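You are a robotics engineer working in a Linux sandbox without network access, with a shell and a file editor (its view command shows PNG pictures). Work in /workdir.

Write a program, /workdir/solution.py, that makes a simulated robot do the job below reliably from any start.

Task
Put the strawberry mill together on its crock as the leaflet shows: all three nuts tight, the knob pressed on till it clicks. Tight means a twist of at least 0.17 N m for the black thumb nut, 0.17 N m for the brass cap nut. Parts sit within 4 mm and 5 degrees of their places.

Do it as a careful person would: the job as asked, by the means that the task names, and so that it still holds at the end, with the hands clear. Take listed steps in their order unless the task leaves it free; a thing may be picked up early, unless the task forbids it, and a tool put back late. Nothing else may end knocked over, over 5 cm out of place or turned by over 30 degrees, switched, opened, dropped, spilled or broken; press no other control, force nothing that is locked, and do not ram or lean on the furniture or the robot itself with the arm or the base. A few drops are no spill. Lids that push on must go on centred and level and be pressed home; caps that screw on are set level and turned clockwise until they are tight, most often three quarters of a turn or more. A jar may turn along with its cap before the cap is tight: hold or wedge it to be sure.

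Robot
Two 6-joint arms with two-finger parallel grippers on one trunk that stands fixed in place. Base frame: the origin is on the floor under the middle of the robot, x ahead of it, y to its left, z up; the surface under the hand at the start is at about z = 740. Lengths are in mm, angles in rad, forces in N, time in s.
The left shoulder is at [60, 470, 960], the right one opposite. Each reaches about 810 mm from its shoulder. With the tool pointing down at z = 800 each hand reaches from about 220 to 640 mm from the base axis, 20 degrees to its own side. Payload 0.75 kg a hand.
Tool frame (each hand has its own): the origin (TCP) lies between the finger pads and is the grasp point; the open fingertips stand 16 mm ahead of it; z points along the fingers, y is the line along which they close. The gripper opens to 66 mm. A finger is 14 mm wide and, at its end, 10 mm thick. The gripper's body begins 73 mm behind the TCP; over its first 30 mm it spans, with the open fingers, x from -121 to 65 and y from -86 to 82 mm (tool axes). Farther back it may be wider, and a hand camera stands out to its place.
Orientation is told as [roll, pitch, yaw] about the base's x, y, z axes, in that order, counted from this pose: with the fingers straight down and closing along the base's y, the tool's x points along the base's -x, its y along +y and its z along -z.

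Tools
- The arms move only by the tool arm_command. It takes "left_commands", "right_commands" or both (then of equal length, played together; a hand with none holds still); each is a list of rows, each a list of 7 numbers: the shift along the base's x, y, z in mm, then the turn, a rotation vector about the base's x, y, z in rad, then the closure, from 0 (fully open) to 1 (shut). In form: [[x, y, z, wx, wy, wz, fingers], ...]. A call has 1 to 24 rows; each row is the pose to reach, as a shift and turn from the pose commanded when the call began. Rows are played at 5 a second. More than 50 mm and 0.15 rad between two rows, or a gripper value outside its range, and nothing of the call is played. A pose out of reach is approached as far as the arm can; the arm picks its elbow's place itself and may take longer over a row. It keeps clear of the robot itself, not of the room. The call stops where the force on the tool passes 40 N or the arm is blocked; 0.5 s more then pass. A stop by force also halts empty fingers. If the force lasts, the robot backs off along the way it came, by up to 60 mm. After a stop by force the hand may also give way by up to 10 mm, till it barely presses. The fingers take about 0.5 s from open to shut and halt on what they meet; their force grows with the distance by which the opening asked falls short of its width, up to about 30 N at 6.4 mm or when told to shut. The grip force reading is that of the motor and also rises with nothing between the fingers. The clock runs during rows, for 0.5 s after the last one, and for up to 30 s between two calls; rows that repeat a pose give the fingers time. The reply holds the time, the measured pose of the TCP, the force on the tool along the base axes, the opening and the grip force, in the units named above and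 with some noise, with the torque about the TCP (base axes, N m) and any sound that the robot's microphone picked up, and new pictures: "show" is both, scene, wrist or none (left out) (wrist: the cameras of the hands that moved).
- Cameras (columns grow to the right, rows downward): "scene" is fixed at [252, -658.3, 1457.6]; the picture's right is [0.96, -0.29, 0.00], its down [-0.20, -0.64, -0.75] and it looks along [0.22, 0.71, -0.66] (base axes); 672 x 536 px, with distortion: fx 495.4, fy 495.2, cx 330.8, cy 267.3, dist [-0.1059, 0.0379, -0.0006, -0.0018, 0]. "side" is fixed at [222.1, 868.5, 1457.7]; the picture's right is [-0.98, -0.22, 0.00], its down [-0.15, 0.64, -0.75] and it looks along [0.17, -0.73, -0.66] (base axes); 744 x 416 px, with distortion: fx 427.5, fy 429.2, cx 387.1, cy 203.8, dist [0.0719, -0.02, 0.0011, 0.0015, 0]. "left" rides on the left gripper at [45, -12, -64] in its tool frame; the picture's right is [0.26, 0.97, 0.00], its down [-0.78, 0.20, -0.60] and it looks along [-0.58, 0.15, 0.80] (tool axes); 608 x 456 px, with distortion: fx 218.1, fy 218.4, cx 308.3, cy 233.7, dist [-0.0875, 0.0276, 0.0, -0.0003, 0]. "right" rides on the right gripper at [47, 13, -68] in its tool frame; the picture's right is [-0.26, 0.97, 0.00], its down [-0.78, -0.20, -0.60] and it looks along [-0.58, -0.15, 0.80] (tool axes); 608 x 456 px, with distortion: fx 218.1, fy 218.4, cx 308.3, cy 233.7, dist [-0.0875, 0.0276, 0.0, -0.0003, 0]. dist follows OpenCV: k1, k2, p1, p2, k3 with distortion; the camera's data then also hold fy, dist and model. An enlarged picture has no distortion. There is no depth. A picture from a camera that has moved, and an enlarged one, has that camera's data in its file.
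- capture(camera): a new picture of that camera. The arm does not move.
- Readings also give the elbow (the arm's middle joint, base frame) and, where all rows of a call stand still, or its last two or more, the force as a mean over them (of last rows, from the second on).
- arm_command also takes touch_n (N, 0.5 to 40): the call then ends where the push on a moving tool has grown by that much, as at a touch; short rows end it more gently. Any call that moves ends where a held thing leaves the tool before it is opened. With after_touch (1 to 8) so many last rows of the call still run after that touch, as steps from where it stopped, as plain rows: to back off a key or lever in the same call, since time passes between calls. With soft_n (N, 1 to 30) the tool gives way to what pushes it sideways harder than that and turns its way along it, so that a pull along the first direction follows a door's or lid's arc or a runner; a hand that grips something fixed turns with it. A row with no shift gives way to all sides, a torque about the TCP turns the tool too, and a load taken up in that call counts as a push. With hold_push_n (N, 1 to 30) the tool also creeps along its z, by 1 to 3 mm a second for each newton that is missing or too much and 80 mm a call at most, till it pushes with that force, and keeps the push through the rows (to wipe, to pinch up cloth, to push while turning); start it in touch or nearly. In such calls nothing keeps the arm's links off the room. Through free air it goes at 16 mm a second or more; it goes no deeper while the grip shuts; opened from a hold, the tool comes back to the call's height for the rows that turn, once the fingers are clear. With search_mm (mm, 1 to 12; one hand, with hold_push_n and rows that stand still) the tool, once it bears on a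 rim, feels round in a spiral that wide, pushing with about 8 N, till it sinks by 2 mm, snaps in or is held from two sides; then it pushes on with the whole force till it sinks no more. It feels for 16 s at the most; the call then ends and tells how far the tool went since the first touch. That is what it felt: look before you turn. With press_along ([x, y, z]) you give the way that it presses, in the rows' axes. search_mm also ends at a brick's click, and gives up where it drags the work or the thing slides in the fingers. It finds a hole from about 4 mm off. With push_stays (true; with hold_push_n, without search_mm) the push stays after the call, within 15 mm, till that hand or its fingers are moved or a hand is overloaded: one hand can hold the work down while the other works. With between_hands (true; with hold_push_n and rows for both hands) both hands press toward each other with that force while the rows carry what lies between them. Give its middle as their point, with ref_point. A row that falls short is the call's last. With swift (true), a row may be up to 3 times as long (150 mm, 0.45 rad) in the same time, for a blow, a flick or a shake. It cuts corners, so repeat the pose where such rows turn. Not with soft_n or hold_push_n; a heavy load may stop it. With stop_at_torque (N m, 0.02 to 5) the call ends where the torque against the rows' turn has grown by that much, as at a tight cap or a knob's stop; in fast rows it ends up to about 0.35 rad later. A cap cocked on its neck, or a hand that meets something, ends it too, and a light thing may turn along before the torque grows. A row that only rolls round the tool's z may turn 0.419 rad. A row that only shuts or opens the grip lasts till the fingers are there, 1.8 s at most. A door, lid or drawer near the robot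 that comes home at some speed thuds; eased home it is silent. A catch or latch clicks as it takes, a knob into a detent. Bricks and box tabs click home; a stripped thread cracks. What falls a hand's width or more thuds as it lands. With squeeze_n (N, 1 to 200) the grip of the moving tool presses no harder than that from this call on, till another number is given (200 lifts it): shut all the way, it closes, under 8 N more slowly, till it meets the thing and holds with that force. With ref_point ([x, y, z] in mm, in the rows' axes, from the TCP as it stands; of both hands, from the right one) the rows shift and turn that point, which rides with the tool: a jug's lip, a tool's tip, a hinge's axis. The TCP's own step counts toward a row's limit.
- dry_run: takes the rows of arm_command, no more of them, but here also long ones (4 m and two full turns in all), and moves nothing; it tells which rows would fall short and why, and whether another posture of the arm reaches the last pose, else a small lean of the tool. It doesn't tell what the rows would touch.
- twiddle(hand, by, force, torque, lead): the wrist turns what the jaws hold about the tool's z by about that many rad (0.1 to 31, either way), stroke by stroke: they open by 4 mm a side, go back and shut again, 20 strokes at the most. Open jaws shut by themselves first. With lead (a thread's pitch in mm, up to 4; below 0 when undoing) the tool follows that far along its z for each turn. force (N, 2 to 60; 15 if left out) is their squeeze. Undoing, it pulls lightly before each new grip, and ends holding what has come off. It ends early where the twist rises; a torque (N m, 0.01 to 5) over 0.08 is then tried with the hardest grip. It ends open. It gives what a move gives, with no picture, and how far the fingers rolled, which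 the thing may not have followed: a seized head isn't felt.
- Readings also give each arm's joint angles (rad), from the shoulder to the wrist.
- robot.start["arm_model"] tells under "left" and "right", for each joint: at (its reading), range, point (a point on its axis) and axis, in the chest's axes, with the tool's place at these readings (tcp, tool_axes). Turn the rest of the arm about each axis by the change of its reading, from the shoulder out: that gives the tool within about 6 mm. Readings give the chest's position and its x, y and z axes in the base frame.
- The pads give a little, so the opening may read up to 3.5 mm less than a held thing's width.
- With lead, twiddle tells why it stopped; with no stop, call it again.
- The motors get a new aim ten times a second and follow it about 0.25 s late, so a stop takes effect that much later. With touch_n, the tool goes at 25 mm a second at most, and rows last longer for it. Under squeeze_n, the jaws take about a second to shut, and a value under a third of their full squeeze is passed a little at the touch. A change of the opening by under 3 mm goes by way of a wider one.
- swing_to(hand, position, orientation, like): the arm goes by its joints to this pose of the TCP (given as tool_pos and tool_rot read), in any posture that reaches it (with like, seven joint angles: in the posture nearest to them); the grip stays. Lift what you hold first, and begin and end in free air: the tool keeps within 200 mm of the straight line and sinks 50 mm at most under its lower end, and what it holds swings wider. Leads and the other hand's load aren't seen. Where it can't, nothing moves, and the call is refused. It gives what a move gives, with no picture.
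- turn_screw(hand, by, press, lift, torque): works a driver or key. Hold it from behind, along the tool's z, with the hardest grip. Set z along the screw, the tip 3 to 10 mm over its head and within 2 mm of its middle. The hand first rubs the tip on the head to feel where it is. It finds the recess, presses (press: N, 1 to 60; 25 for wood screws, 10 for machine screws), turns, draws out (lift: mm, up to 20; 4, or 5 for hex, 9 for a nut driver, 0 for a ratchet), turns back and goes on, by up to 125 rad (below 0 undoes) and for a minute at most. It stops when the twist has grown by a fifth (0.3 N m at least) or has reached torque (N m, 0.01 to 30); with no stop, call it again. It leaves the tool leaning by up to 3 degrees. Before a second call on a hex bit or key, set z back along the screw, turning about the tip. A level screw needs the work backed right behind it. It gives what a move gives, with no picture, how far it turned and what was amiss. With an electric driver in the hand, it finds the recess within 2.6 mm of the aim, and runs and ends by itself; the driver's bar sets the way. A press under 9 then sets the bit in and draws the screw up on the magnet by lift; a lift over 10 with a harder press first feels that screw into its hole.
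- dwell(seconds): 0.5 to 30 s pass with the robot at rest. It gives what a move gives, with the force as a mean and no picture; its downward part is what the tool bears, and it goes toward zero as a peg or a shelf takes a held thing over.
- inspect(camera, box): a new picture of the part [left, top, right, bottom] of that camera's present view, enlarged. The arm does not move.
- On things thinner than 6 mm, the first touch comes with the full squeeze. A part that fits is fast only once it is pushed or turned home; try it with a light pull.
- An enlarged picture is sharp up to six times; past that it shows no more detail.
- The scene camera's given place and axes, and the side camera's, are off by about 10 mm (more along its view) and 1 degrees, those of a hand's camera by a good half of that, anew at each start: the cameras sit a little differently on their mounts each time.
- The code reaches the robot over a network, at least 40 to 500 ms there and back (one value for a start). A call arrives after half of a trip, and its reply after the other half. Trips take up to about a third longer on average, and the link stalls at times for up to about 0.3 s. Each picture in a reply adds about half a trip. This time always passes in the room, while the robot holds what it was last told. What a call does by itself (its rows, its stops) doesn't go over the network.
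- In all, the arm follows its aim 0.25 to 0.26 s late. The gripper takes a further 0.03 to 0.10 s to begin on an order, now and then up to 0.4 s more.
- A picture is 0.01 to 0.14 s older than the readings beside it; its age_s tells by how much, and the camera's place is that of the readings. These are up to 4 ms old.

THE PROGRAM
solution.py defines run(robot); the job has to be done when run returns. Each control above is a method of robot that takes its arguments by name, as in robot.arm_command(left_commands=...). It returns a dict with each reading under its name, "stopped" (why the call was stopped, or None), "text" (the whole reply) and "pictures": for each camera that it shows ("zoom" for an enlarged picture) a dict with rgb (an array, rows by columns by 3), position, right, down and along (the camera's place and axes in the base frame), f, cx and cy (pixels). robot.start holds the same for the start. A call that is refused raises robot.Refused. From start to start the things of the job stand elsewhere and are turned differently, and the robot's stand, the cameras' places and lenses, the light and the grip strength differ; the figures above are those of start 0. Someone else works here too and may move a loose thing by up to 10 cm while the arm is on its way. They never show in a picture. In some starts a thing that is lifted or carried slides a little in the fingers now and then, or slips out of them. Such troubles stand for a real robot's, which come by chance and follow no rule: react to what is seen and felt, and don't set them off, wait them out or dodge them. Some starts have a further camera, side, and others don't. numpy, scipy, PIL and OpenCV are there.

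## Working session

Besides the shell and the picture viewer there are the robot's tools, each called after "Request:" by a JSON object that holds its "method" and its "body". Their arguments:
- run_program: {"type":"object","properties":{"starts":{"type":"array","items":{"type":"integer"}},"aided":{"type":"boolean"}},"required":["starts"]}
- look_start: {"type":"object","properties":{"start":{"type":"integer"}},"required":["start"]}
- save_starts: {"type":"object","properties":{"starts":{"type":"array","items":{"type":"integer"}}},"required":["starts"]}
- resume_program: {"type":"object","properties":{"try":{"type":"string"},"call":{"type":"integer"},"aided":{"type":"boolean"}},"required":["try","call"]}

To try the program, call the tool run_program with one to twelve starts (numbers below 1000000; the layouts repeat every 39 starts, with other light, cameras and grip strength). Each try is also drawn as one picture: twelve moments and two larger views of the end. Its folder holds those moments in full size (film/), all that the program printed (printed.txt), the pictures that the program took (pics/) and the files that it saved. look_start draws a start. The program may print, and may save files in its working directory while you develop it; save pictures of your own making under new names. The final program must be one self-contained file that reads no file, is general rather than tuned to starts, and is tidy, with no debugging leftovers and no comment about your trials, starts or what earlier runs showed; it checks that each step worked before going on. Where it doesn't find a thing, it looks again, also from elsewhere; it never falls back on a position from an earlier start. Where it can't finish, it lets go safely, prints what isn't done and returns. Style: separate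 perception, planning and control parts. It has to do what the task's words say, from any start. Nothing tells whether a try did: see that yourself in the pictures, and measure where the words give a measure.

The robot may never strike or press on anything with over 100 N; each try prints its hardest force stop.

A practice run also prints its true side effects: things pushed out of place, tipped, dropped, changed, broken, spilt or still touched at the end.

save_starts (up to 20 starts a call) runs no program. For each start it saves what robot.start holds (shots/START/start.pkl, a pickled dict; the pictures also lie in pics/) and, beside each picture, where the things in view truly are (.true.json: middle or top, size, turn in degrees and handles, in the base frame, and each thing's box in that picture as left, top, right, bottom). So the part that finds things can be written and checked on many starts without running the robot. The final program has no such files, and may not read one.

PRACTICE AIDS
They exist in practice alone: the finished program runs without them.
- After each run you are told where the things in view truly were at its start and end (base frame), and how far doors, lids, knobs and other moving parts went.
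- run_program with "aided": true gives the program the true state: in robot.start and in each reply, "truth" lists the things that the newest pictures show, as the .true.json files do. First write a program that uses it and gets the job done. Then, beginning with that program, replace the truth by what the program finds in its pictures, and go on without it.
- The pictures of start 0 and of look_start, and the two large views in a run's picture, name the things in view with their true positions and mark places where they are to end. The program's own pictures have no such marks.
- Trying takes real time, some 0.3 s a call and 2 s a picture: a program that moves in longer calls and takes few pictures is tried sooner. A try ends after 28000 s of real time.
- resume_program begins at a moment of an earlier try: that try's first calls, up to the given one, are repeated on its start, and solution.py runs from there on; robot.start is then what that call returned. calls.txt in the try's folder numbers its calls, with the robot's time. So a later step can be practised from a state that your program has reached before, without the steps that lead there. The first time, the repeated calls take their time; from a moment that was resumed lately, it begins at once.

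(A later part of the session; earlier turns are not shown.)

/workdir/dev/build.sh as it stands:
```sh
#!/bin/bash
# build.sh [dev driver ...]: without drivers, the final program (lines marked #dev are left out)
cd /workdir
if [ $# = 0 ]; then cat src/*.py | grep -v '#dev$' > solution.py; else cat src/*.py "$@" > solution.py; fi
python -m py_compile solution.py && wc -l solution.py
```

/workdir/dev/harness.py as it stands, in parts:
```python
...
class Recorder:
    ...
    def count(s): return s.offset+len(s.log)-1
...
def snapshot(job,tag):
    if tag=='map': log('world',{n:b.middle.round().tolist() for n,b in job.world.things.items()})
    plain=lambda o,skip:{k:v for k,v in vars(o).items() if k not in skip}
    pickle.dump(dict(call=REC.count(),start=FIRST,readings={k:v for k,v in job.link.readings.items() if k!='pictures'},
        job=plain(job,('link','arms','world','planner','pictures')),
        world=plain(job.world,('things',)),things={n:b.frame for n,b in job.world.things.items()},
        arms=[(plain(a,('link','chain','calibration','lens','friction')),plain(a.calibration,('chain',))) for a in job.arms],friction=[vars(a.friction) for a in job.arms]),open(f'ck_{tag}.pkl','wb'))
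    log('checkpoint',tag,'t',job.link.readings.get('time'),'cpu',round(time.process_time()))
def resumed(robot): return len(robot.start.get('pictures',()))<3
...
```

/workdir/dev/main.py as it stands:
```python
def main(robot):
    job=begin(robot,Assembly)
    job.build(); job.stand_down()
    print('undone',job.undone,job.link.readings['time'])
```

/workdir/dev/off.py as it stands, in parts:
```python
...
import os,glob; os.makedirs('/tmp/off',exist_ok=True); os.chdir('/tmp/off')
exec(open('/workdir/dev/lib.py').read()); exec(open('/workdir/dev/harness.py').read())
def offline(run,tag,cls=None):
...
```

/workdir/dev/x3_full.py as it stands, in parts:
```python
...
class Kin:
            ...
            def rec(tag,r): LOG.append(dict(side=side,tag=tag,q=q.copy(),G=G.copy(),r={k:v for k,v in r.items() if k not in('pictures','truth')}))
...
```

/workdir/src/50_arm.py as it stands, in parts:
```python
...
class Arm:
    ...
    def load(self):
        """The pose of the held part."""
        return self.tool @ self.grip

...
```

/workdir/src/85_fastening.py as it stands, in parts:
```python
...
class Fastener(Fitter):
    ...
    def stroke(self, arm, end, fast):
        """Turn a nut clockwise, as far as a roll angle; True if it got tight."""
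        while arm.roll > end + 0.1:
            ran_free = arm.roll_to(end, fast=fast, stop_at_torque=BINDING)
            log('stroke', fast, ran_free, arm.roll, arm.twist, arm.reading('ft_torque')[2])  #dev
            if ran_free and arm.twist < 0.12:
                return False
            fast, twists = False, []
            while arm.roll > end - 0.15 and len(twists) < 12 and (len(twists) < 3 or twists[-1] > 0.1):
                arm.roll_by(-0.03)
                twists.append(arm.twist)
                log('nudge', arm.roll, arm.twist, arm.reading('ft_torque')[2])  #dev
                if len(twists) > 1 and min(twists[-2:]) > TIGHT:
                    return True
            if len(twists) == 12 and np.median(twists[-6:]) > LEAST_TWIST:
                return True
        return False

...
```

Request:
{"method": "run_program", "body": {"starts": [0], "aided": true}}

```text
start 0: the program ran to its end; ended at 78 s after 16 calls; force stops 0; side effects: none; picture: runs/038_start0/film.png
truly, at the start (base frame, mm): stoneware crock middle [507.0, 45.0, 795.0], turned 165.0 degrees; mill hopper middle [552.0, 467.0, 775.0], turned -95.0 degrees; sieve disc middle [369.0, 451.0, 754.0], turned 96.0 degrees; mill paddle middle [322.0, 53.0, 773.0], turned -3.0 degrees; red bridge bar middle [434.0, -213.0, 759.0], turned -1.0 degrees; mill crank middle [425.0, -318.0, 757.0], turned -93.0 degrees; black thumb nut middle [344.0, -103.0, 747.0], turned -62.0 degrees; black thumb nut middle [404.0, -167.0, 751.0], turned 153.0 degrees; brass cap nut middle [337.0, -21.0, 748.0], turned 6.0 degrees; red crank knob middle [462.0, -93.0, 757.0], turned -96.0 degrees; yellow hopper tray middle [459.0, 405.0, 749.0], turned -84.0 degrees;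 yellow crank tray middle [433.0, -263.0, 748.0], turned -91.0 degrees
truly, at the end (base frame, mm): stoneware crock middle [507.0, 45.0, 795.0], turned 165.0 degrees; mill hopper middle [552.0, 467.0, 775.0], turned -95.0 degrees; sieve disc middle [369.0, 451.0, 754.0], turned 96.0 degrees; mill paddle middle [322.0, 53.0, 773.0], turned -3.0 degrees; red bridge bar middle [434.0, -213.0, 759.0], turned -1.0 degrees; mill crank middle [425.0, -318.0, 757.0], turned -93.0 degrees; black thumb nut middle [344.0, -103.0, 747.0], turned -62.0 degrees; black thumb nut middle [404.0, -167.0, 751.0], turned 153.0 degrees; brass cap nut middle [337.0, -21.0, 748.0], turned 6.0 degrees; red crank knob middle [462.0, -93.0, 757.0], turned -96.0 degrees; yellow hopper tray middle [459.0, 405.0, 749.0], turned -84.0 degrees; yellow crank tray middle [433.0, -263.0, 748.0], turned -91.0 degrees
{'fast': True} True 2.792 4.0 1 [-0.4  2.  -0.4] -0.13
{'fast': True, 'stop_at_torque': 0.22} True -2.786 5.5 1 [-0.8 -1.4  0.1] 0.1
{'fast': True} True 2.793 5.1 1 [0.2 1.9 0.1] -0.12
{'stop_at_torque': 0.22} True -2.776 11.0 2 [-0.2 -2.3  0.6] 0.2
{'step': 120} True 2.786 5.1 1 [ 0.5  2.1 -0.6] -0.2
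{'step': 120, 'stop_at_torque': 0.22} True -2.787 5.1 1 [ 0.9 -1.6  0.3] 0.08
{'fast': True} True 2.779 3.7 1 [-0.9 -0.5  0.3] -0.27
{'fast': True, 'stop_at_torque': 0.22} True -2.786 5.1 1 [-0.  -2.1 -0.4] 0.1
{'fast': True} True 2.774 5.1 1 [0.  2.6 0.1] -0.32
{'stop_at_torque': 0.22} True -2.786 11.0 2 [ 0.2 -3.   0.6] 0.1
{'step': 120} True 2.772 5.1 1 [-0.3  3.  -0.7] -0.34
{'step': 120, 'stop_at_torque': 0.22} True -2.795 5.2 1 [-0.7 -2.   0.4] 0.01
```

```bash
cd /workdir; python - <<'E'
def sub(path, old, new, n=1):
    s=open(path).read(); assert s.count(old)==n,(path,old,s.count(old)); open(path,'w').write(s.replace(old,new))
sub('src/85_fastening.py',"""            if ran_free and arm.twist < 0.12:
""","""            if ran_free:
""")
sub('dev/harness.py',"'cpu',round(time.process_time()))","'cpu',round(time.process_time()),'MB',__import__('resource').getrusage(0).ru_maxrss//1024,time.strftime('%H:%M'))")
E
dev/build.sh && cp solution.py /tmp/final_check.py && python -m pyflakes solution.py 2>/dev/null | head; dev/build.sh dev/harness.py dev/main.py; df -h /workdir | tail -1; du -sh runs/037_start0
```

```text
2727 solution.py
2854 solution.py
/dev/vda        252G  2.8G   79G   4% /
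137M	runs/037_start0
```

Request:
{"method": "run_program", "body": {"starts": [1,2,4,5,6,7,8,9], "aided": true}}

```text
start 1: the program ran to its end; ended at 1493 s after 868 calls; force stops 0; side effects: none; picture: runs/039_start1/film.png
truly, at the start (base frame, mm): stoneware crock middle [573.0, 48.0, 795.0], turned -13.0 degrees; mill hopper middle [579.0, 278.0, 775.0], turned -178.0 degrees; sieve disc middle [407.0, 312.0, 754.0], turned -94.0 degrees; mill paddle middle [375.0, -37.0, 773.0], turned 12.0 degrees; red bridge bar middle [505.0, -255.0, 759.0], turned 0.0 degrees; mill crank middle [545.0, -158.0, 761.0], turned -117.0 degrees; black thumb nut middle [361.0, -203.0, 751.0], turned 86.0 degrees; black thumb nut middle [357.0, -462.0, 747.0], turned -163.0 degrees; brass cap nut middle [626.0, -144.0, 748.0], turned 124.0 degrees; red crank knob middle [447.0, -463.0, 757.0], turned -23.0 degrees; yellow hopper tray middle [498.0, 319.0, 749.0], turned -84.0 degrees; yellow crank tray middle [505.0, -305.0, 748.0], turned -90.0 degrees
truly, at the end (base frame, mm): stoneware crock middle [380.0, -84.0, 795.0], turned -24.0 degrees; mill hopper middle [382.0, -85.0, 831.0], turned 156.0 degrees; sieve disc middle [381.0, -86.0, 813.0], turned 129.0 degrees; mill paddle middle [381.0, -85.0, 840.0], turned -28.0 degrees; red bridge bar middle [382.0, -85.0, 852.0], turned -24.0 degrees; mill crank middle [356.0, -71.0, 870.0], turned 150.0 degrees; black thumb nut middle [460.0, -120.0, 862.0], turned 144.0 degrees; black thumb nut middle [303.0, -51.0, 862.0], turned 35.0 degrees; brass cap nut middle [380.0, -85.0, 874.0], turned -67.0 degrees; red crank knob middle [331.0, -57.0, 881.0], turned -166.0 degrees; yellow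 hopper tray middle [498.0, 319.0, 749.0], turned -84.0 degrees; yellow crank tray middle [505.0, -305.0, 748.0], turned -90.0 degrees
A setback on the way to the hopper: zero-size array to reduction operation minimum which has no identity.
A setback on the way to the hopper: the nut is not where it was.
undone [] 1493.3

start 2: the program ran to its end; ended at 1748 s after 1131 calls; force stops 0; side effects: none; picture: runs/039_start2/film.png
truly, at the start (base frame, mm): stoneware crock middle [545.0, 156.0, 795.0], turned 105.0 degrees; mill hopper middle [533.0, 482.0, 775.0], turned -107.0 degrees; sieve disc middle [363.0, 539.0, 754.0], turned 88.0 degrees; mill paddle middle [309.0, 232.0, 773.0], turned 137.0 degrees; red bridge bar middle [440.0, -85.0, 759.0], turned 2.0 degrees; mill crank middle [294.0, -183.0, 765.0], turned 62.0 degrees; black thumb nut middle [339.0, -225.0, 751.0], turned 102.0 degrees; black thumb nut middle [419.0, -305.0, 747.0], turned -33.0 degrees; brass cap nut middle [408.0, 62.0, 748.0], turned -114.0 degrees; red crank knob middle [522.0, -36.0, 761.0], turned 94.0 degrees; yellow crank tray middle [442.0, -135.0, 748.0], turned -88.0 degrees; yellow hopper tray middle [446.0, 481.0, 749.0], turned -92.0 degrees
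truly, at the end (base frame, mm): stoneware crock middle [394.0, 223.0, 795.0], turned 82.0 degrees; mill hopper middle [394.0, 226.0, 831.0], turned -99.0 degrees; sieve disc middle [394.0, 225.0, 813.0], turned 63.0 degrees; mill paddle middle [394.0, 225.0, 840.0], turned -161.0 degrees; red bridge bar middle [394.0, 225.0, 852.0], turned 81.0 degrees; mill crank middle [399.0, 253.0, 869.0], turned 79.0 degrees; black thumb nut middle [381.0, 141.0, 862.0], turned -85.0 degrees; black thumb nut middle [407.0, 311.0, 862.0], turned 137.0 degrees; brass cap nut middle [394.0, 227.0, 874.0], turned 37.0 degrees; red crank knob middle [404.0, 282.0, 881.0], turned -60.0 degrees; yellow hopper tray middle [446.0, 481.0, 749.0], turned -92.0 degrees
A setback on the way to the hopper: zero-size array to reduction operation minimum which has no identity.
A setback on the way to the sieve: there is no free way for the hand.
A setback on the way to the second nut: the crock is not where it was.
A setback on the way to the second nut: the crock is not to be found.
undone [] 1748.0

start 4: the program ran to its end; ended at 1574 s after 935 calls; force stops 0; side effects: none; picture: runs/039_start4/film.png
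truly, at the start (base frame, mm): stoneware crock middle [504.0, 98.0, 795.0], turned 93.0 degrees; mill hopper middle [524.0, 448.0, 775.0], turned -78.0 degrees; sieve disc middle [361.0, 468.0, 754.0], turned 102.0 degrees; mill paddle middle [368.0, 351.0, 777.0], turned 44.0 degrees; red bridge bar middle [455.0, -205.0, 759.0], turned 0.0 degrees; mill crank middle [352.0, -94.0, 753.0], turned 174.0 degrees; black thumb nut middle [599.0, -195.0, 751.0], turned -8.0 degrees; black thumb nut middle [362.0, -155.0, 751.0], turned -115.0 degrees; brass cap nut middle [266.0, -325.0, 748.0], turned -109.0 degrees; red crank knob middle [407.0, -42.0, 757.0], turned -118.0 degrees; yellow crank tray middle [455.0, -255.0, 748.0], turned -90.0 degrees; yellow hopper tray middle [456.0, 433.0, 749.0], turned -78.0 degrees
truly, at the end (base frame, mm): stoneware crock middle [340.0, 177.0, 795.0], turned 103.0 degrees; mill hopper middle [338.0, 179.0, 831.0], turned -77.0 degrees; sieve disc middle [338.0, 177.0, 813.0], turned 19.0 degrees; mill paddle middle [338.0, 178.0, 840.0], turned -129.0 degrees; red bridge bar middle [338.0, 178.0, 852.0], turned 103.0 degrees; mill crank middle [329.0, 205.0, 869.0], turned 108.0 degrees; black thumb nut middle [318.0, 262.0, 862.0], turned -169.0 degrees; black thumb nut middle [358.0, 95.0, 862.0], turned 103.0 degrees; brass cap nut middle [337.0, 179.0, 874.0], turned -140.0 degrees; red crank knob middle [320.0, 232.0, 881.0], turned 72.0 degrees; yellow hopper tray middle [456.0, 433.0, 749.0], turned -78.0 degrees; yellow crank tray middle [455.0, -255.0, 748.0], turned -90.0 degrees
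A setback on the way to the hopper: zero-size array to reduction operation minimum which has no identity.
A setback on the way to the nut: the nut is not where it was.
undone [] 1573.7

start 5: the program ran to its end; ended at 908 s after 481 calls; force stops 5, the hardest at 60 N; side effects: bm nut0 on the floor; bm tray crank is still touched; picture: runs/039_start5/film.png
truly, at the start (base frame, mm): stoneware crock middle [421.0, 132.0, 795.0], turned 130.0 degrees; mill hopper middle [523.0, 465.0, 775.0], turned -101.0 degrees; sieve disc middle [381.0, 548.0, 754.0], turned 79.0 degrees; mill paddle middle [324.0, 443.0, 777.0], turned -125.0 degrees; red bridge bar middle [458.0, -166.0, 759.0], turned 1.0 degrees; mill crank middle [566.0, -295.0, 769.0], turned 36.0 degrees; black thumb nut middle [426.0, -46.0, 747.0], turned -4.0 degrees; black thumb nut middle [516.0, -318.0, 751.0], turned 8.0 degrees; brass cap nut middle [314.0, -366.0, 748.0], turned -17.0 degrees; red crank knob middle [319.0, -63.0, 757.0], turned 91.0 degrees; yellow crank tray middle [459.0, -216.0, 748.0], turned -90.0 degrees; yellow hopper tray middle [454.0, 478.0, 749.0], turned -101.0 degrees; mill leaflet middle [749.0, 82.0, 873.0], turned -88.0 degrees
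truly, at the end (base frame, mm): stoneware crock middle [273.0, 280.0, 795.0], turned 143.0 degrees; mill hopper middle [273.0, 279.0, 831.0], turned -37.0 degrees; sieve disc middle [272.0, 278.0, 813.0], turned 45.0 degrees; mill paddle middle [271.0, 278.0, 839.0], turned -126.0 degrees; red bridge bar middle [272.0, 279.0, 852.0], turned 143.0 degrees; mill crank middle [354.0, 24.0, 787.0], turned 85.0 degrees; black thumb nut middle [213.0, 160.0, 12.0], turned 142.0 degrees; black thumb nut middle [370.0, 11.0, 790.0], turned 79.0 degrees; brass cap nut middle [314.0, -366.0, 748.0], turned -17.0 degrees; yellow hopper tray middle [454.0, 477.0, 749.0], turned -101.0 degrees
A setback on the way to the hopper: zero-size array to reduction operation minimum which has no identity.
A setback on the way to the nut: the nut is not in the fingers.
A setback on the way to the nut: the hand met something on its way.
A setback on the way to the nut: the hand met something on its way.
A setback on the way to the nut: the hand met something on its way.
A setback on the way to the nut: the nut is not where it was.
A setback on the way to the nut: the hand met something on its way.
A setback on the way to the nut: the hand met something on its way.
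The mill is not finished. Not in place or not fast: nut, second nut, crank, cap, knob.
undone ['nut', 'second nut', 'crank', 'cap', 'knob'] 907.6

start 6: the program ran to its end; ended at 1715 s after 1146 calls; force stops 11, the hardest at 48 N; side effects: none; picture: runs/039_start6/film.png
truly, at the start (base frame, mm): stoneware crock middle [505.0, -32.0, 795.0], turned -122.0 degrees; mill hopper middle [589.0, 306.0, 775.0], turned 95.0 degrees; sieve disc middle [398.0, 334.0, 754.0], turned 156.0 degrees; mill paddle middle [405.0, 205.0, 777.0], turned -89.0 degrees; red bridge bar middle [505.0, -305.0, 759.0], turned 0.0 degrees; mill crank middle [491.0, -213.0, 760.0], turned -160.0 degrees; black thumb nut middle [622.0, -383.0, 751.0], turned -75.0 degrees; black thumb nut middle [318.0, -205.0, 747.0], turned -171.0 degrees; brass cap nut middle [331.0, -344.0, 748.0], turned 165.0 degrees; red crank knob middle [663.0, -146.0, 757.0], turned -92.0 degrees; yellow hopper tray middle [489.0, 263.0, 749.0], turned -89.0 degrees; yellow crank tray middle [505.0, -355.0, 748.0], turned -90.0 degrees
truly, at the end (base frame, mm): stoneware crock middle [372.0, -139.0, 795.0], turned 156.0 degrees; mill hopper middle [370.0, -137.0, 831.0], turned -24.0 degrees; sieve disc middle [371.0, -137.0, 813.0], turned -103.0 degrees; mill paddle middle [371.0, -137.0, 840.0], turned 154.0 degrees; red bridge bar middle [371.0, -137.0, 852.0], turned -24.0 degrees; mill crank middle [346.0, -122.0, 870.0], turned 150.0 degrees; black thumb nut middle [449.0, -172.0, 862.0], turned 92.0 degrees; black thumb nut middle [292.0, -102.0, 862.0], turned 21.0 degrees; brass cap nut middle [370.0, -136.0, 874.0], turned 44.0 degrees; red crank knob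 middle [321.0, -108.0, 881.0], turned -66.0 degrees; yellow crank tray middle [507.0, -351.0, 748.0], turned -91.0 degrees; yellow hopper tray middle [489.0, 263.0, 749.0], turned -89.0 degrees
A setback on the way to the hopper: zero-size array to reduction operation minimum which has no identity.
A setback on the way to the hopper: the crock is not where it was.
A setback on the way to the sieve: the sieve is not in the fingers.
A setback on the way to the sieve: there is no free way for the hand.
A setback on the way to the sieve: the sieve is not where it was.
A setback on the way to the cap: the cap sits askew in the fingers.
undone [] 1715.3

start 7: the program ran to its end; ended at 1186 s after 628 calls; force stops 0; side effects: none; picture: runs/039_start7/film.png
truly, at the start (base frame, mm): stoneware crock middle [472.0, 14.0, 795.0], turned 94.0 degrees; mill hopper middle [660.0, 385.0, 775.0], turned 10.0 degrees; sieve disc middle [472.0, 438.0, 754.0], turned 93.0 degrees; mill paddle middle [406.0, 203.0, 773.0], turned 114.0 degrees; red bridge bar middle [555.0, -205.0, 759.0], turned 0.0 degrees; mill crank middle [640.0, 36.0, 753.0], turned 135.0 degrees; black thumb nut middle [565.0, -293.0, 751.0], turned 118.0 degrees; black thumb nut middle [585.0, -9.0, 747.0], turned 146.0 degrees; brass cap nut middle [367.0, -217.0, 748.0], turned 120.0 degrees; red crank knob middle [413.0, -417.0, 757.0], turned -19.0 degrees; yellow crank tray middle [555.0, -255.0, 748.0], turned -90.0 degrees
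truly, at the end (base frame, mm): stoneware crock middle [413.0, 167.0, 795.0], turned 10.0 degrees; mill hopper middle [411.0, 167.0, 831.0], turned 10.0 degrees; sieve disc middle [411.0, 167.0, 813.0], turned 20.0 degrees; mill paddle middle [411.0, 167.0, 839.0], turned -107.0 degrees; red bridge bar middle [410.0, 167.0, 852.0], turned 9.0 degrees; mill crank middle [640.0, 36.0, 753.0], turned 135.0 degrees; black thumb nut middle [496.0, 182.0, 862.0], turned -56.0 degrees; black thumb nut middle [326.0, 153.0, 862.0], turned -142.0 degrees; brass cap nut middle [367.0, -217.0, 748.0], turned 120.0 degrees; red crank knob middle [413.0, -417.0, 757.0], turned -19.0 degrees; yellow hopper tray middle [560.0, 388.0, 749.0], turned -87.0 degrees; yellow crank tray middle [555.0, -255.0, 748.0], turned -90.0 degrees
A setback on the way to the hopper: zero-size array to reduction operation minimum which has no identity.
A setback on the way to the crank: there is no free way for the hand.
A setback on the way to the crank: there is no free way for the hand.
A setback on the way to the crank: there is no free way for the hand.
A setback on the way to the crank: there is no free way for the hand.
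A setback on the way to the crank: there is no free way for the hand.
A setback on the way to the crank: there is no free way for the hand.
A setback on the way to the crank: there is no free way for the hand.
The mill is not finished. Not in place or not fast: crank, cap, knob.
undone ['crank', 'cap', 'knob'] 1186.1

start 8: the program ran to its end; ended at 1620 s after 941 calls; force stops 0; side effects: none; picture: runs/039_start8/film.png
truly, at the start (base frame, mm): stoneware crock middle [548.0, -36.0, 795.0], turned -29.0 degrees; mill hopper middle [620.0, 289.0, 775.0], turned -95.0 degrees; sieve disc middle [470.0, 356.0, 754.0], turned 85.0 degrees; mill paddle middle [430.0, 246.0, 777.0], turned -117.0 degrees; red bridge bar middle [555.0, -305.0, 759.0], turned 0.0 degrees; mill crank middle [443.0, -450.0, 763.0], turned -106.0 degrees; black thumb nut middle [424.0, -335.0, 751.0], turned 148.0 degrees; black thumb nut middle [625.0, -455.0, 751.0], turned 7.0 degrees; brass cap nut middle [528.0, -502.0, 748.0], turned -87.0 degrees; red crank knob middle [576.0, -516.0, 757.0], turned 30.0 degrees; yellow crank tray middle [555.0, -355.0, 748.0], turned -90.0 degrees; yellow hopper tray middle [551.0, 294.0, 749.0], turned -95.0 degrees
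truly, at the end (base frame, mm): stoneware crock middle [392.0, -144.0, 795.0], turned -20.0 degrees; mill hopper middle [390.0, -143.0, 831.0], turned 160.0 degrees; sieve disc middle [390.0, -142.0, 813.0], turned 81.0 degrees; mill paddle middle [389.0, -142.0, 840.0], turned -81.0 degrees; red bridge bar middle [390.0, -142.0, 852.0], turned -21.0 degrees; mill crank middle [363.0, -133.0, 869.0], turned 160.0 degrees; black thumb nut middle [471.0, -172.0, 862.0], turned -45.0 degrees; black thumb nut middle [309.0, -113.0, 862.0], turned -94.0 degrees; brass cap nut middle [388.0, -142.0, 874.0], turned -38.0 degrees; red crank knob middle [336.0, -123.0, 881.0], turned -141.0 degrees; yellow crank tray middle [564.0, -361.0, 748.0], turned -89.0 degrees; yellow hopper tray middle [551.0, 294.0, 749.0], turned -95.0 degrees
A setback on the way to the hopper: zero-size array to reduction operation minimum which has no identity.
A setback on the way to the paddle: the paddle is not where it was.
A setback on the way to the paddle: the paddle is not where it was.
A setback on the way to the paddle: the paddle is not where it was.
A setback on the way to the crank: the crank is not where it was.
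A setback on the way to the cap: the cap sits askew in the fingers.
undone [] 1619.9

start 9: the program ran to its end; ended at 1702 s after 1109 calls; force stops 0; side effects: none; picture: runs/039_start9/film.png
truly, at the start (base frame, mm): stoneware crock middle [424.0, 68.0, 795.0], turned 160.0 degrees; mill hopper middle [562.0, 348.0, 775.0], turned 91.0 degrees; sieve disc middle [414.0, 425.0, 754.0], turned 93.0 degrees; mill paddle middle [628.0, 45.0, 773.0], turned 17.0 degrees; red bridge bar middle [482.0, -241.0, 759.0], turned 5.0 degrees; mill crank middle [412.0, -446.0, 753.0], turned 6.0 degrees; black thumb nut middle [593.0, -296.0, 751.0], turned 27.0 degrees; black thumb nut middle [340.0, -67.0, 747.0], turned -16.0 degrees; brass cap nut middle [582.0, -187.0, 752.0], turned 62.0 degrees; red crank knob middle [429.0, -369.0, 761.0], turned 9.0 degrees; yellow hopper tray middle [502.0, 375.0, 749.0], turned -87.0 degrees; yellow crank tray middle [487.0, -290.0, 748.0], turned -85.0 degrees
truly, at the end (base frame, mm): stoneware crock middle [379.0, 149.0, 795.0], turned -177.0 degrees; mill hopper middle [378.0, 148.0, 831.0], turned -177.0 degrees; sieve disc middle [378.0, 149.0, 813.0], turned 7.0 degrees; mill paddle middle [378.0, 149.0, 840.0], turned 4.0 degrees; red bridge bar middle [378.0, 149.0, 852.0], turned 3.0 degrees; mill crank middle [350.0, 148.0, 870.0], turned -177.0 degrees; black thumb nut middle [464.0, 153.0, 862.0], turned -135.0 degrees; black thumb nut middle [292.0, 144.0, 862.0], turned 151.0 degrees; brass cap nut middle [377.0, 149.0, 874.0], turned 64.0 degrees; red crank knob middle [321.0, 146.0, 881.0], turned -124.0 degrees; yellow hopper tray middle [502.0, 375.0, 749.0], turned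 -87.0 degrees; yellow crank tray middle [491.0, -292.0, 748.0], turned -86.0 degrees
A setback on the way to the hopper: zero-size array to reduction operation minimum which has no identity.
A setback on the way to the bar: no hand can bring the bar to the mill.
A setback on the way to the bar: no hand can bring the bar to the mill.
A setback on the way to the crank: the crank is not where it was.
undone [] 1702.2
```

```bash
cd /workdir; grep -A14 "SETBACK hopper zero" runs/039_start1/log.txt | cut -c1-160 | grep -v '\^\^' | tail -9; grep checkpoint runs/039_start2/log.txt | tail -1; cat dev/r1.py dev/mv.py dev/m.py; sed -n '/checkpoint bar/,$p' runs/039_start5/log.txt | grep -v "^candidates" | cut -c1-150 | head -60
```

```text
    snapshot(self, 'map')  #dev
  File "solution.py", line 2803, in snapshot
    if tag=='map': log('world',{n:b.middle.round().tolist() for n,b in job.world.things.items()})
  File "solution.py", line 566, in middle
    return carry(self.frame, self.shape.middle)
  File "solution.py", line 156, in middle
    return np.r_[np.mean([self.edges[:, 0].min(), self.edges[:, 0].max()]).round(), 0, self.edges[:, 2].mean()]
    return umr_minimum(a, axis, None, out, keepdims, initial, where)
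[1130] checkpoint kno t 1743.1 cpu 127 MB 270 18:54
import pickle,sys,re
run=sys.argv[1]; L=pickle.load(open(f'/workdir/runs/{run}/rec.pkl','rb'))
n=len(open(f'/workdir/runs/{run}/calls.txt').read().strip().split('\n')); off=int(open(f'/workdir/runs/{run}/calls.txt').read().strip().split('\n')[-1].split()[0])-(len(L)-1)
names=sys.argv[5:]; side=sys.argv[4]
for k,(n,a,r) in enumerate(L):
    if int(sys.argv[2])<=k+off<=int(sys.argv[3]) and r.get('truth') and n!='inspect':
        T=[t for t in r['truth'] if any(t['name'].endswith(x) for x in names) and (t['foot_top_z'][1]>790 or 'nut' not in t['name'])]
        print(k+off,' | '.join('%s %d %d %d y%d t%d'%(t['name'].split()[-1][:3],*t['centre'][:2],t['foot_top_z'][0],t.get('yaw',0),t.get('tilt',0)) for t in T),'| F',[round(x) for x in r[side+'_contact_force']],'T',r[side+'_ft_torque'][2],'g',r[side+'_finger_gap'],'q',r[side+'_joint angles'][-1])
# mv.py run name... : when did these things move
import pickle,sys,numpy as np
run=sys.argv[1]; L=pickle.load(open(f'/workdir/runs/{run}/rec.pkl','rb')); last={}
for k,(n,a,r) in enumerate(L):
    for t in r.get('truth',[]):
        if any(t['name'].endswith(x) for x in sys.argv[2:]):
            p=np.r_[t['centre'],t.get('yaw',0)*1.0]
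            if t['name'] in last and np.linalg.norm(p-last[t['name']][1])>2.5: print(last[t['name']][0],'->',k,t['name'].split()[-2:],(p-last[t['name']][1]).round().tolist()); last[t['name']]=(k,p)
            elif t['name'] not in last: last[t['name']]=(k,p)
            else: last[t['name']]=(k,last[t['name']][1])
#!/usr/bin/env python
# m.py run [first call] [last call] [cols] [scale]: montage of the fit overlays
import sys,glob,cv2,numpy as np,re
run=glob.glob('/workdir/runs/'+sys.argv[1]+'*')[0]; a=sys.argv[2:]+[None]*4
lo,hi,cols,sc=int(a[0] or 0),int(a[1] or 9999),int(a[2] or 4),float(a[3] or .75)
ims=[cv2.resize(cv2.imread(f),None,fx=sc,fy=sc,interpolation=cv2.INTER_AREA) for f in sorted(glob.glob(run+'/fit*.jpg')) if lo<=int(re.search(r'fit(\d+)',f)[1])<=hi]
h=int(456*sc);w=int(608*sc);cols=min(cols,len(ims))
W=np.zeros((h*((len(ims)+cols-1)//cols),w*cols,3),np.uint8)
for k,i in enumerate(ims):
    f=min(1,h/i.shape[0],w/i.shape[1]); i=cv2.resize(i,(int(i.shape[1]*f),int(i.shape[0]*f)),interpolation=cv2.INTER_AREA)
    W[(k//cols)*h:(k//cols)*h+i.shape[0],(k%cols)*w:(k%cols)*w+i.shape[1]]=i
cv2.imwrite('/workdir/view/a.png',W); print(len(ims),W.shape)
[319] checkpoint bar t 564.7 cpu 72 MB 252 18:22
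[319] shift nut right 0.08 [290.   0. 740.]
[323] locate nut 0.67 292 [ 0.2 -0.2 -0.9  0.8  0.4 -0. ] 0.1
[324] at 14 [-1.5 -0.2  0.  -0.1 -0.2 -0.2]
[325] locate nut 0.72 292 [ 0.2 -0.2  0.3  0.5  0.4 -0. ] 0.13
[329] at 0 [ 0.2 -0.   0.4  0.1 -0.2 -0. ]
[330] shut 27.2 25
[332] locate nut 0.66 292 [ 3.4  1.7  0.6  0.2  0.2 -0. ] 0.1
[332] grip 26.7 [-2.69  1.53 20.79] [ 0.8 -0.2]
[334] SOUND heard: thud
[336] locate nut 0.06 78 [0.6 1.4 0.  0.3 1.1 0. ] 0.11
[337] locate nut 0.29 32 [  7.    2.4  -5.7 -13.4 -23.6  -1. ] 0.26
[337] SETBACK nut the nut is not in the fingers 
[351] locate nut 0.5 286 [-0.7 -0.2  5.8  0.6 -0.8  1. ] 0.12
[351] shift nut left 1.73 [360. 490. 744.]
[353] STOPPED arm_command stopped in row 10 (left hand): the force on the tool passed its limit at 55 N (the readings are from after the stop); the co
[353] SETBACK nut the hand met something on its way 
[356] shift nut left 1.73 [360. 490. 744.]
[358] STOPPED arm_command stopped in row 5 (left hand): the force on the tool passed its limit at 60 N (the readings are from after the stop); the com
[358] SETBACK nut the hand met something on its way 
[361] shift nut left 2.13 [360. 490. 744.]
[363] STOPPED arm_command stopped in row 4 (left hand): the force on the tool passed its limit at 45 N (the readings are from after the stop); the com
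[363] SETBACK nut the hand met something on its way 
[366] shift nut left 2.11 [360. 490. 744.]
[369] locate nut 0.41 279 [-5.  -7.9 -4.8 -0.4  0.2 -0. ] 0.13
[377] at 14 [ 16.5  -1.9 -35.   -0.9  -1.8   0.6]
[378] locate nut 0.4 295 [-0.   0.1 -0.3 -0.4  0.1 -0. ] 0.09
[386] at 0 [ 32.7  -2.1 -42.2  -2.5  -4.6   4.4]
[387] shut 0.1 25
[389] SETBACK nut the nut is not where it was 
[400] locate nut 0.04 274 [-4.7 19.9  4.5 -0.   0.1  0.2] 0.14
[402] locate nut 0.11 292 [  5.   17.9 -12.7  -0.1  -1.5 -55.9] 0.19
[433] locate nut 0.36 279 [ 1.4 -0.6  2.1 -0.1 -1.6 56.9] 0.12
[436] locate nut 0.09 273 [-0.6 11.1 -6.8  0.5  0.2 -7.7] 0.17
[438] locate nut 0.14 288 [ 16.9 -17.6   9.1   2.   -0.7  -0.6] 0.16
[442] locate nut 0.14 263 [ 15.7 -16.6  -3.2  -0.2  -1.7 -43.8] 0.1
[468] locate nut 0.26 295 [  9.6  11.8 -10.2  -0.3   1.8  72.5] 0.13
[470] locate nut 0.49 242 [ -4.1  14.6   3.1  -1.2  -2.2 -12.5] 0.16
[470] shift nut left 1.26 [360. 490. 744.]
[472] STOPPED arm_command stopped in row 13 (left hand): the force on the tool passed its limit at 48 N (the readings are from after the stop); the co
[472] SOUND heard: thud
[472] SETBACK nut the hand met something on its way 
[475] shift nut left 1.26 [360. 490. 744.]
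[477] STOPPED arm_command stopped in row 4 (left hand): the force on the tool passed its limit at 46 N (the readings are from after the stop); the com
[477] SETBACK nut the hand met something on its way 
```

```bash
cd /workdir; python - <<'E'
import pickle,numpy as np
L=pickle.load(open('runs/039_start5/rec.pkl','rb'))
for k in range(329,356):
    n,a,r=L[k]
    rows=a.get('right_commands') or a.get('left_commands') or []
    print(k,n[:4],len(rows),np.round(r.get('right_tool_pos',0)),r.get('right_finger_gap'),np.round(r.get('left_tool_pos',0)),r.get('heard'),(r.get('stopped') or '')[:30],[(t['centre'],t.get('tilt')) for t in r.get('truth',[]) if 'thumb' in t['name']])
E
```

```text
329 arm_ 1 [ 516. -319.  766.] 47.1 [ 318.  494. 1010.] None  [([426.0, -46.0, 747.0], 0), ([516.0, -318.0, 751.0], 0)]
330 arm_ 1 [ 517. -319.  766.] 27.2 [ 318.  494. 1010.] None  [([426.0, -46.0, 747.0], 0), ([518.0, -317.0, 752.0], 0)]
331 arm_ 4 [ 515. -319.  786.] 26.7 [ 318.  494. 1010.] None  [([426.0, -46.0, 747.0], 0), ([517.0, -316.0, 770.0], 1)]
332 insp 0 0 None 0 None  [([426.0, -46.0, 747.0], 0), ([517.0, -316.0, 771.0], 1)]
333 arm_ 4 [ 514. -319.  809.] 25.9 [ 318.  494. 1010.] None  [([426.0, -46.0, 747.0], 0), ([520.0, -316.0, 793.0], 1)]
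334 arm_ 15 [285.  -2. 816.] 0.3 [ 318.  494. 1010.] thud  [([277.0, 226.0, 747.0], 0), ([376.0, 18.0, 790.0], 75)]
335 arm_ 4 [284.  -2. 791.] 0.3 [ 318.  494. 1010.] None  [([277.0, 226.0, 747.0], 0), ([376.0, 18.0, 790.0], 75)]
336 insp 0 0 None 0 None  [([277.0, 226.0, 747.0], 0), ([376.0, 18.0, 790.0], 75)]
337 insp 0 0 None 0 None  [([277.0, 226.0, 747.0], 0), ([376.0, 18.0, 790.0], 75)]
338 arm_ 1 [284.  -2. 790.] 0.3 [ 318.  494. 1009.] None  [([277.0, 226.0, 747.0], 0), ([376.0, 18.0, 790.0], 75)]
339 arm_ 1 [284.  -2. 790.] 0.3 [ 318.  494. 1010.] None  [([277.0, 226.0, 747.0], 0), ([376.0, 18.0, 790.0], 75)]
340 arm_ 2 [283.  -2. 790.] 0.3 [ 318.  494. 1010.] None  [([277.0, 226.0, 747.0], 0), ([376.0, 18.0, 790.0], 75)]
341 arm_ 1 [283.  -2. 790.] 16.2 [ 318.  494. 1010.] None  [([277.0, 226.0, 747.0], 0), ([376.0, 18.0, 790.0], 75)]
342 arm_ 5 [283.  -2. 831.] 16.2 [ 318.  494. 1010.] None  [([277.0, 226.0, 747.0], 0), ([376.0, 18.0, 790.0], 75)]
343 arm_ 1 [283.  -2. 831.] 16.2 [ 319.  494. 1010.] None  [([277.0, 226.0, 747.0], 0), ([376.0, 18.0, 790.0], 75)]
344 arm_ 19 [ 319. -488. 1020.] 16.2 [ 319.  494. 1010.] None  [([277.0, 226.0, 747.0], 0), ([376.0, 18.0, 790.0], 75)]
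345 arm_ 16 [ 319. -488. 1019.] 16.2 [260.  81. 956.] None  [([277.0, 226.0, 747.0], 0), ([376.0, 18.0, 790.0], 75)]
346 capt 0 0 None 0 None  [([277.0, 226.0, 747.0], 0), ([376.0, 18.0, 790.0], 75)]
347 arm_ 7 [ 318. -488. 1019.] 16.2 [312. -26. 960.] None  [([277.0, 226.0, 747.0], 0), ([376.0, 18.0, 790.0], 75)]
348 capt 0 0 None 0 None  [([277.0, 226.0, 747.0], 0), ([376.0, 18.0, 790.0], 75)]
349 arm_ 13 [ 318. -488. 1019.] 16.2 [255. 264. 901.] None  [([277.0, 226.0, 747.0], 0), ([376.0, 18.0, 790.0], 75)]
350 arm_ 4 [ 318. -488. 1019.] 16.2 [256. 268. 870.] None  [([277.0, 226.0, 747.0], 0), ([376.0, 18.0, 790.0], 75)]
351 insp 0 0 None 0 None  [([277.0, 226.0, 747.0], 0), ([376.0, 18.0, 790.0], 75)]
352 arm_ 1 [ 317. -488. 1019.] 16.2 [254. 270. 868.] None  [([277.0, 226.0, 747.0], 0), ([376.0, 18.0, 790.0], 75)]
353 arm_ 13 [ 317. -489. 1019.] 16.2 [263. 248. 831.] None stopped in row 10 (left hand): [([272.0, 222.0, 747.0], 0), ([375.0, 15.0, 790.0], 75)]
354 arm_ 1 [ 317. -489. 1019.] 16.2 [263. 249. 831.] None  [([272.0, 222.0, 747.0], 0), ([375.0, 15.0, 790.0], 75)]
355 arm_ 5 [ 317. -489. 1019.] 16.2 [252. 252. 870.] None  [([272.0, 222.0, 747.0], 0), ([375.0, 15.0, 790.0], 75)]
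```

View /workdir/runs/039_start5/film.png

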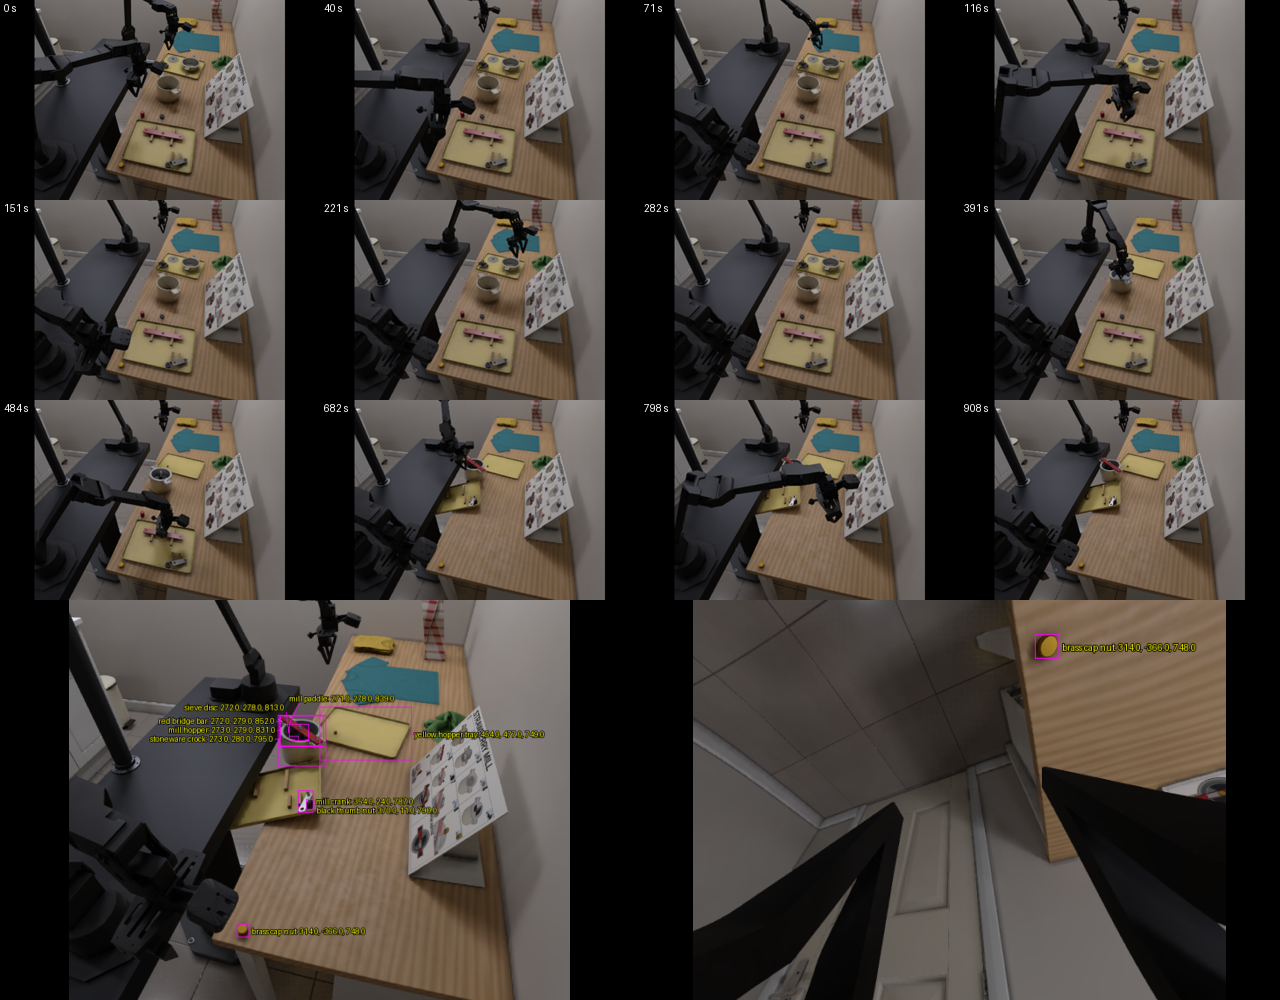

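```bash
cd /workdir; python - <<'E'
import pickle,numpy as np
L=pickle.load(open('runs/039_start5/rec.pkl','rb'))
for k in (0,320,323,331,333,334):
    n,a,r=L[k]
    print(k,r.get('right_tool_rot'),r.get('right_contact_force'),[(t['name'][-10:],t['centre'],t.get('tilt'),t['foot_top_z']) for t in r.get('truth',[]) if 'crank' in t['name']])
print(np.round(L[334][1]['right_commands'],1)[::3])
print(L[334][2]['text'][:200])
E
python dev/m.py 039_start5 323 337 3 0.6; ls runs/039_start5/pics | head -20 | tr '\n' ' '
```

```text
0 [-0.016, 0.015, 0.005] [0.5, 1.2, 0.5] [('mill crank', [566.0, -295.0, 769.0], 20, [744.0, 794.0]), ('crank knob', [319.0, -63.0, 757.0], 0, [740.0, 774.0]), ('crank tray', [459.0, -216.0, 748.0], 0, [740.0, 756.0])]
320 [0.073, -0.145, -0.129] [1.2, 0.2, 0.3] [('mill crank', [566.0, -295.0, 769.0], 20, [744.0, 794.0]), ('crank knob', [319.0, -63.0, 757.0], 0, [740.0, 774.0]), ('crank tray', [459.0, -216.0, 748.0], 0, [740.0, 756.0])]
323 None None [('mill crank', [566.0, -295.0, 769.0], 20, [744.0, 794.0]), ('crank knob', [319.0, -63.0, 757.0], 0, [740.0, 774.0]), ('crank tray', [459.0, -216.0, 748.0], 0, [740.0, 756.0])]
331 [0.065, 0.005, 0.093] [0.3, 1.0, -9.6] [('mill crank', [578.0, -290.0, 773.0], 4, [757.0, 788.0]), ('crank knob', [319.0, -63.0, 757.0], 0, [740.0, 774.0]), ('crank tray', [453.0, -215.0, 757.0], 4, [740.0, 775.0])]
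333 [0.065, 0.005, 0.098] [0.6, 1.3, -10.3] [('mill crank', [576.0, -289.0, 792.0], 10, [773.0, 810.0]), ('crank knob', [319.0, -63.0, 757.0], 0, [740.0, 774.0]), ('crank tray', [449.0, -219.0, 769.0], 10, [740.0, 797.0])]
334 [0.061, 0.0, 0.745] [-4.9, -9.6, 0.6] [('mill crank', [357.0, 30.0, 787.0], 15, [770.0, 803.0]), ('crank knob', [169.0, 107.0, 56.0], 90, [42.0, 71.0]), ('crank tray', [229.0, 75.0, 743.0], 15, [686.0, 799.0])]
[[-2.300e+00  9.700e+00 -2.000e-01 -0.000e+00  0.000e+00  0.000e+00
   1.000e+00]
 [-3.220e+01  9.490e+01 -2.000e+00 -0.000e+00  0.000e+00  2.000e-01
   1.000e+00]
 [-9.510e+01  1.967e+02 -4.600e+00 -0.000e+00  0.000e+00  4.000e-01
   1.000e+00]
 [-1.804e+02  2.807e+02 -7.400e+00 -0.000e+00  0.000e+00  5.000e-01
   1.000e+00]
 [-2.364e+02  3.183e+02 -9.000e+00 -0.000e+00  0.000e+00  6.000e-01
   1.000e+00]]
time: 596.2
left_tool_pos: [317.6, 493.7, 1010.1]
left_tool_rot: [-0.046, -0.112, 0.094]
left_contact_force: [2.5, 0.2, -1.0]
left_ft_torque: [0.01, -0.02, -0.02]
left_finger_gap: 66.0
left_finger_for
5 (546, 1092, 3)
000_left.json 000_left.png 000_right.json 000_right.png 000_scene.json 000_scene.png 000_side.json 000_side.png 005_left.json 005_left.png 007_left.json 007_left.png 010_left.json 010_left.png 012_left.json 012_left.png 015_left.json 015_left.png 020_right.json 020_right.png 
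```

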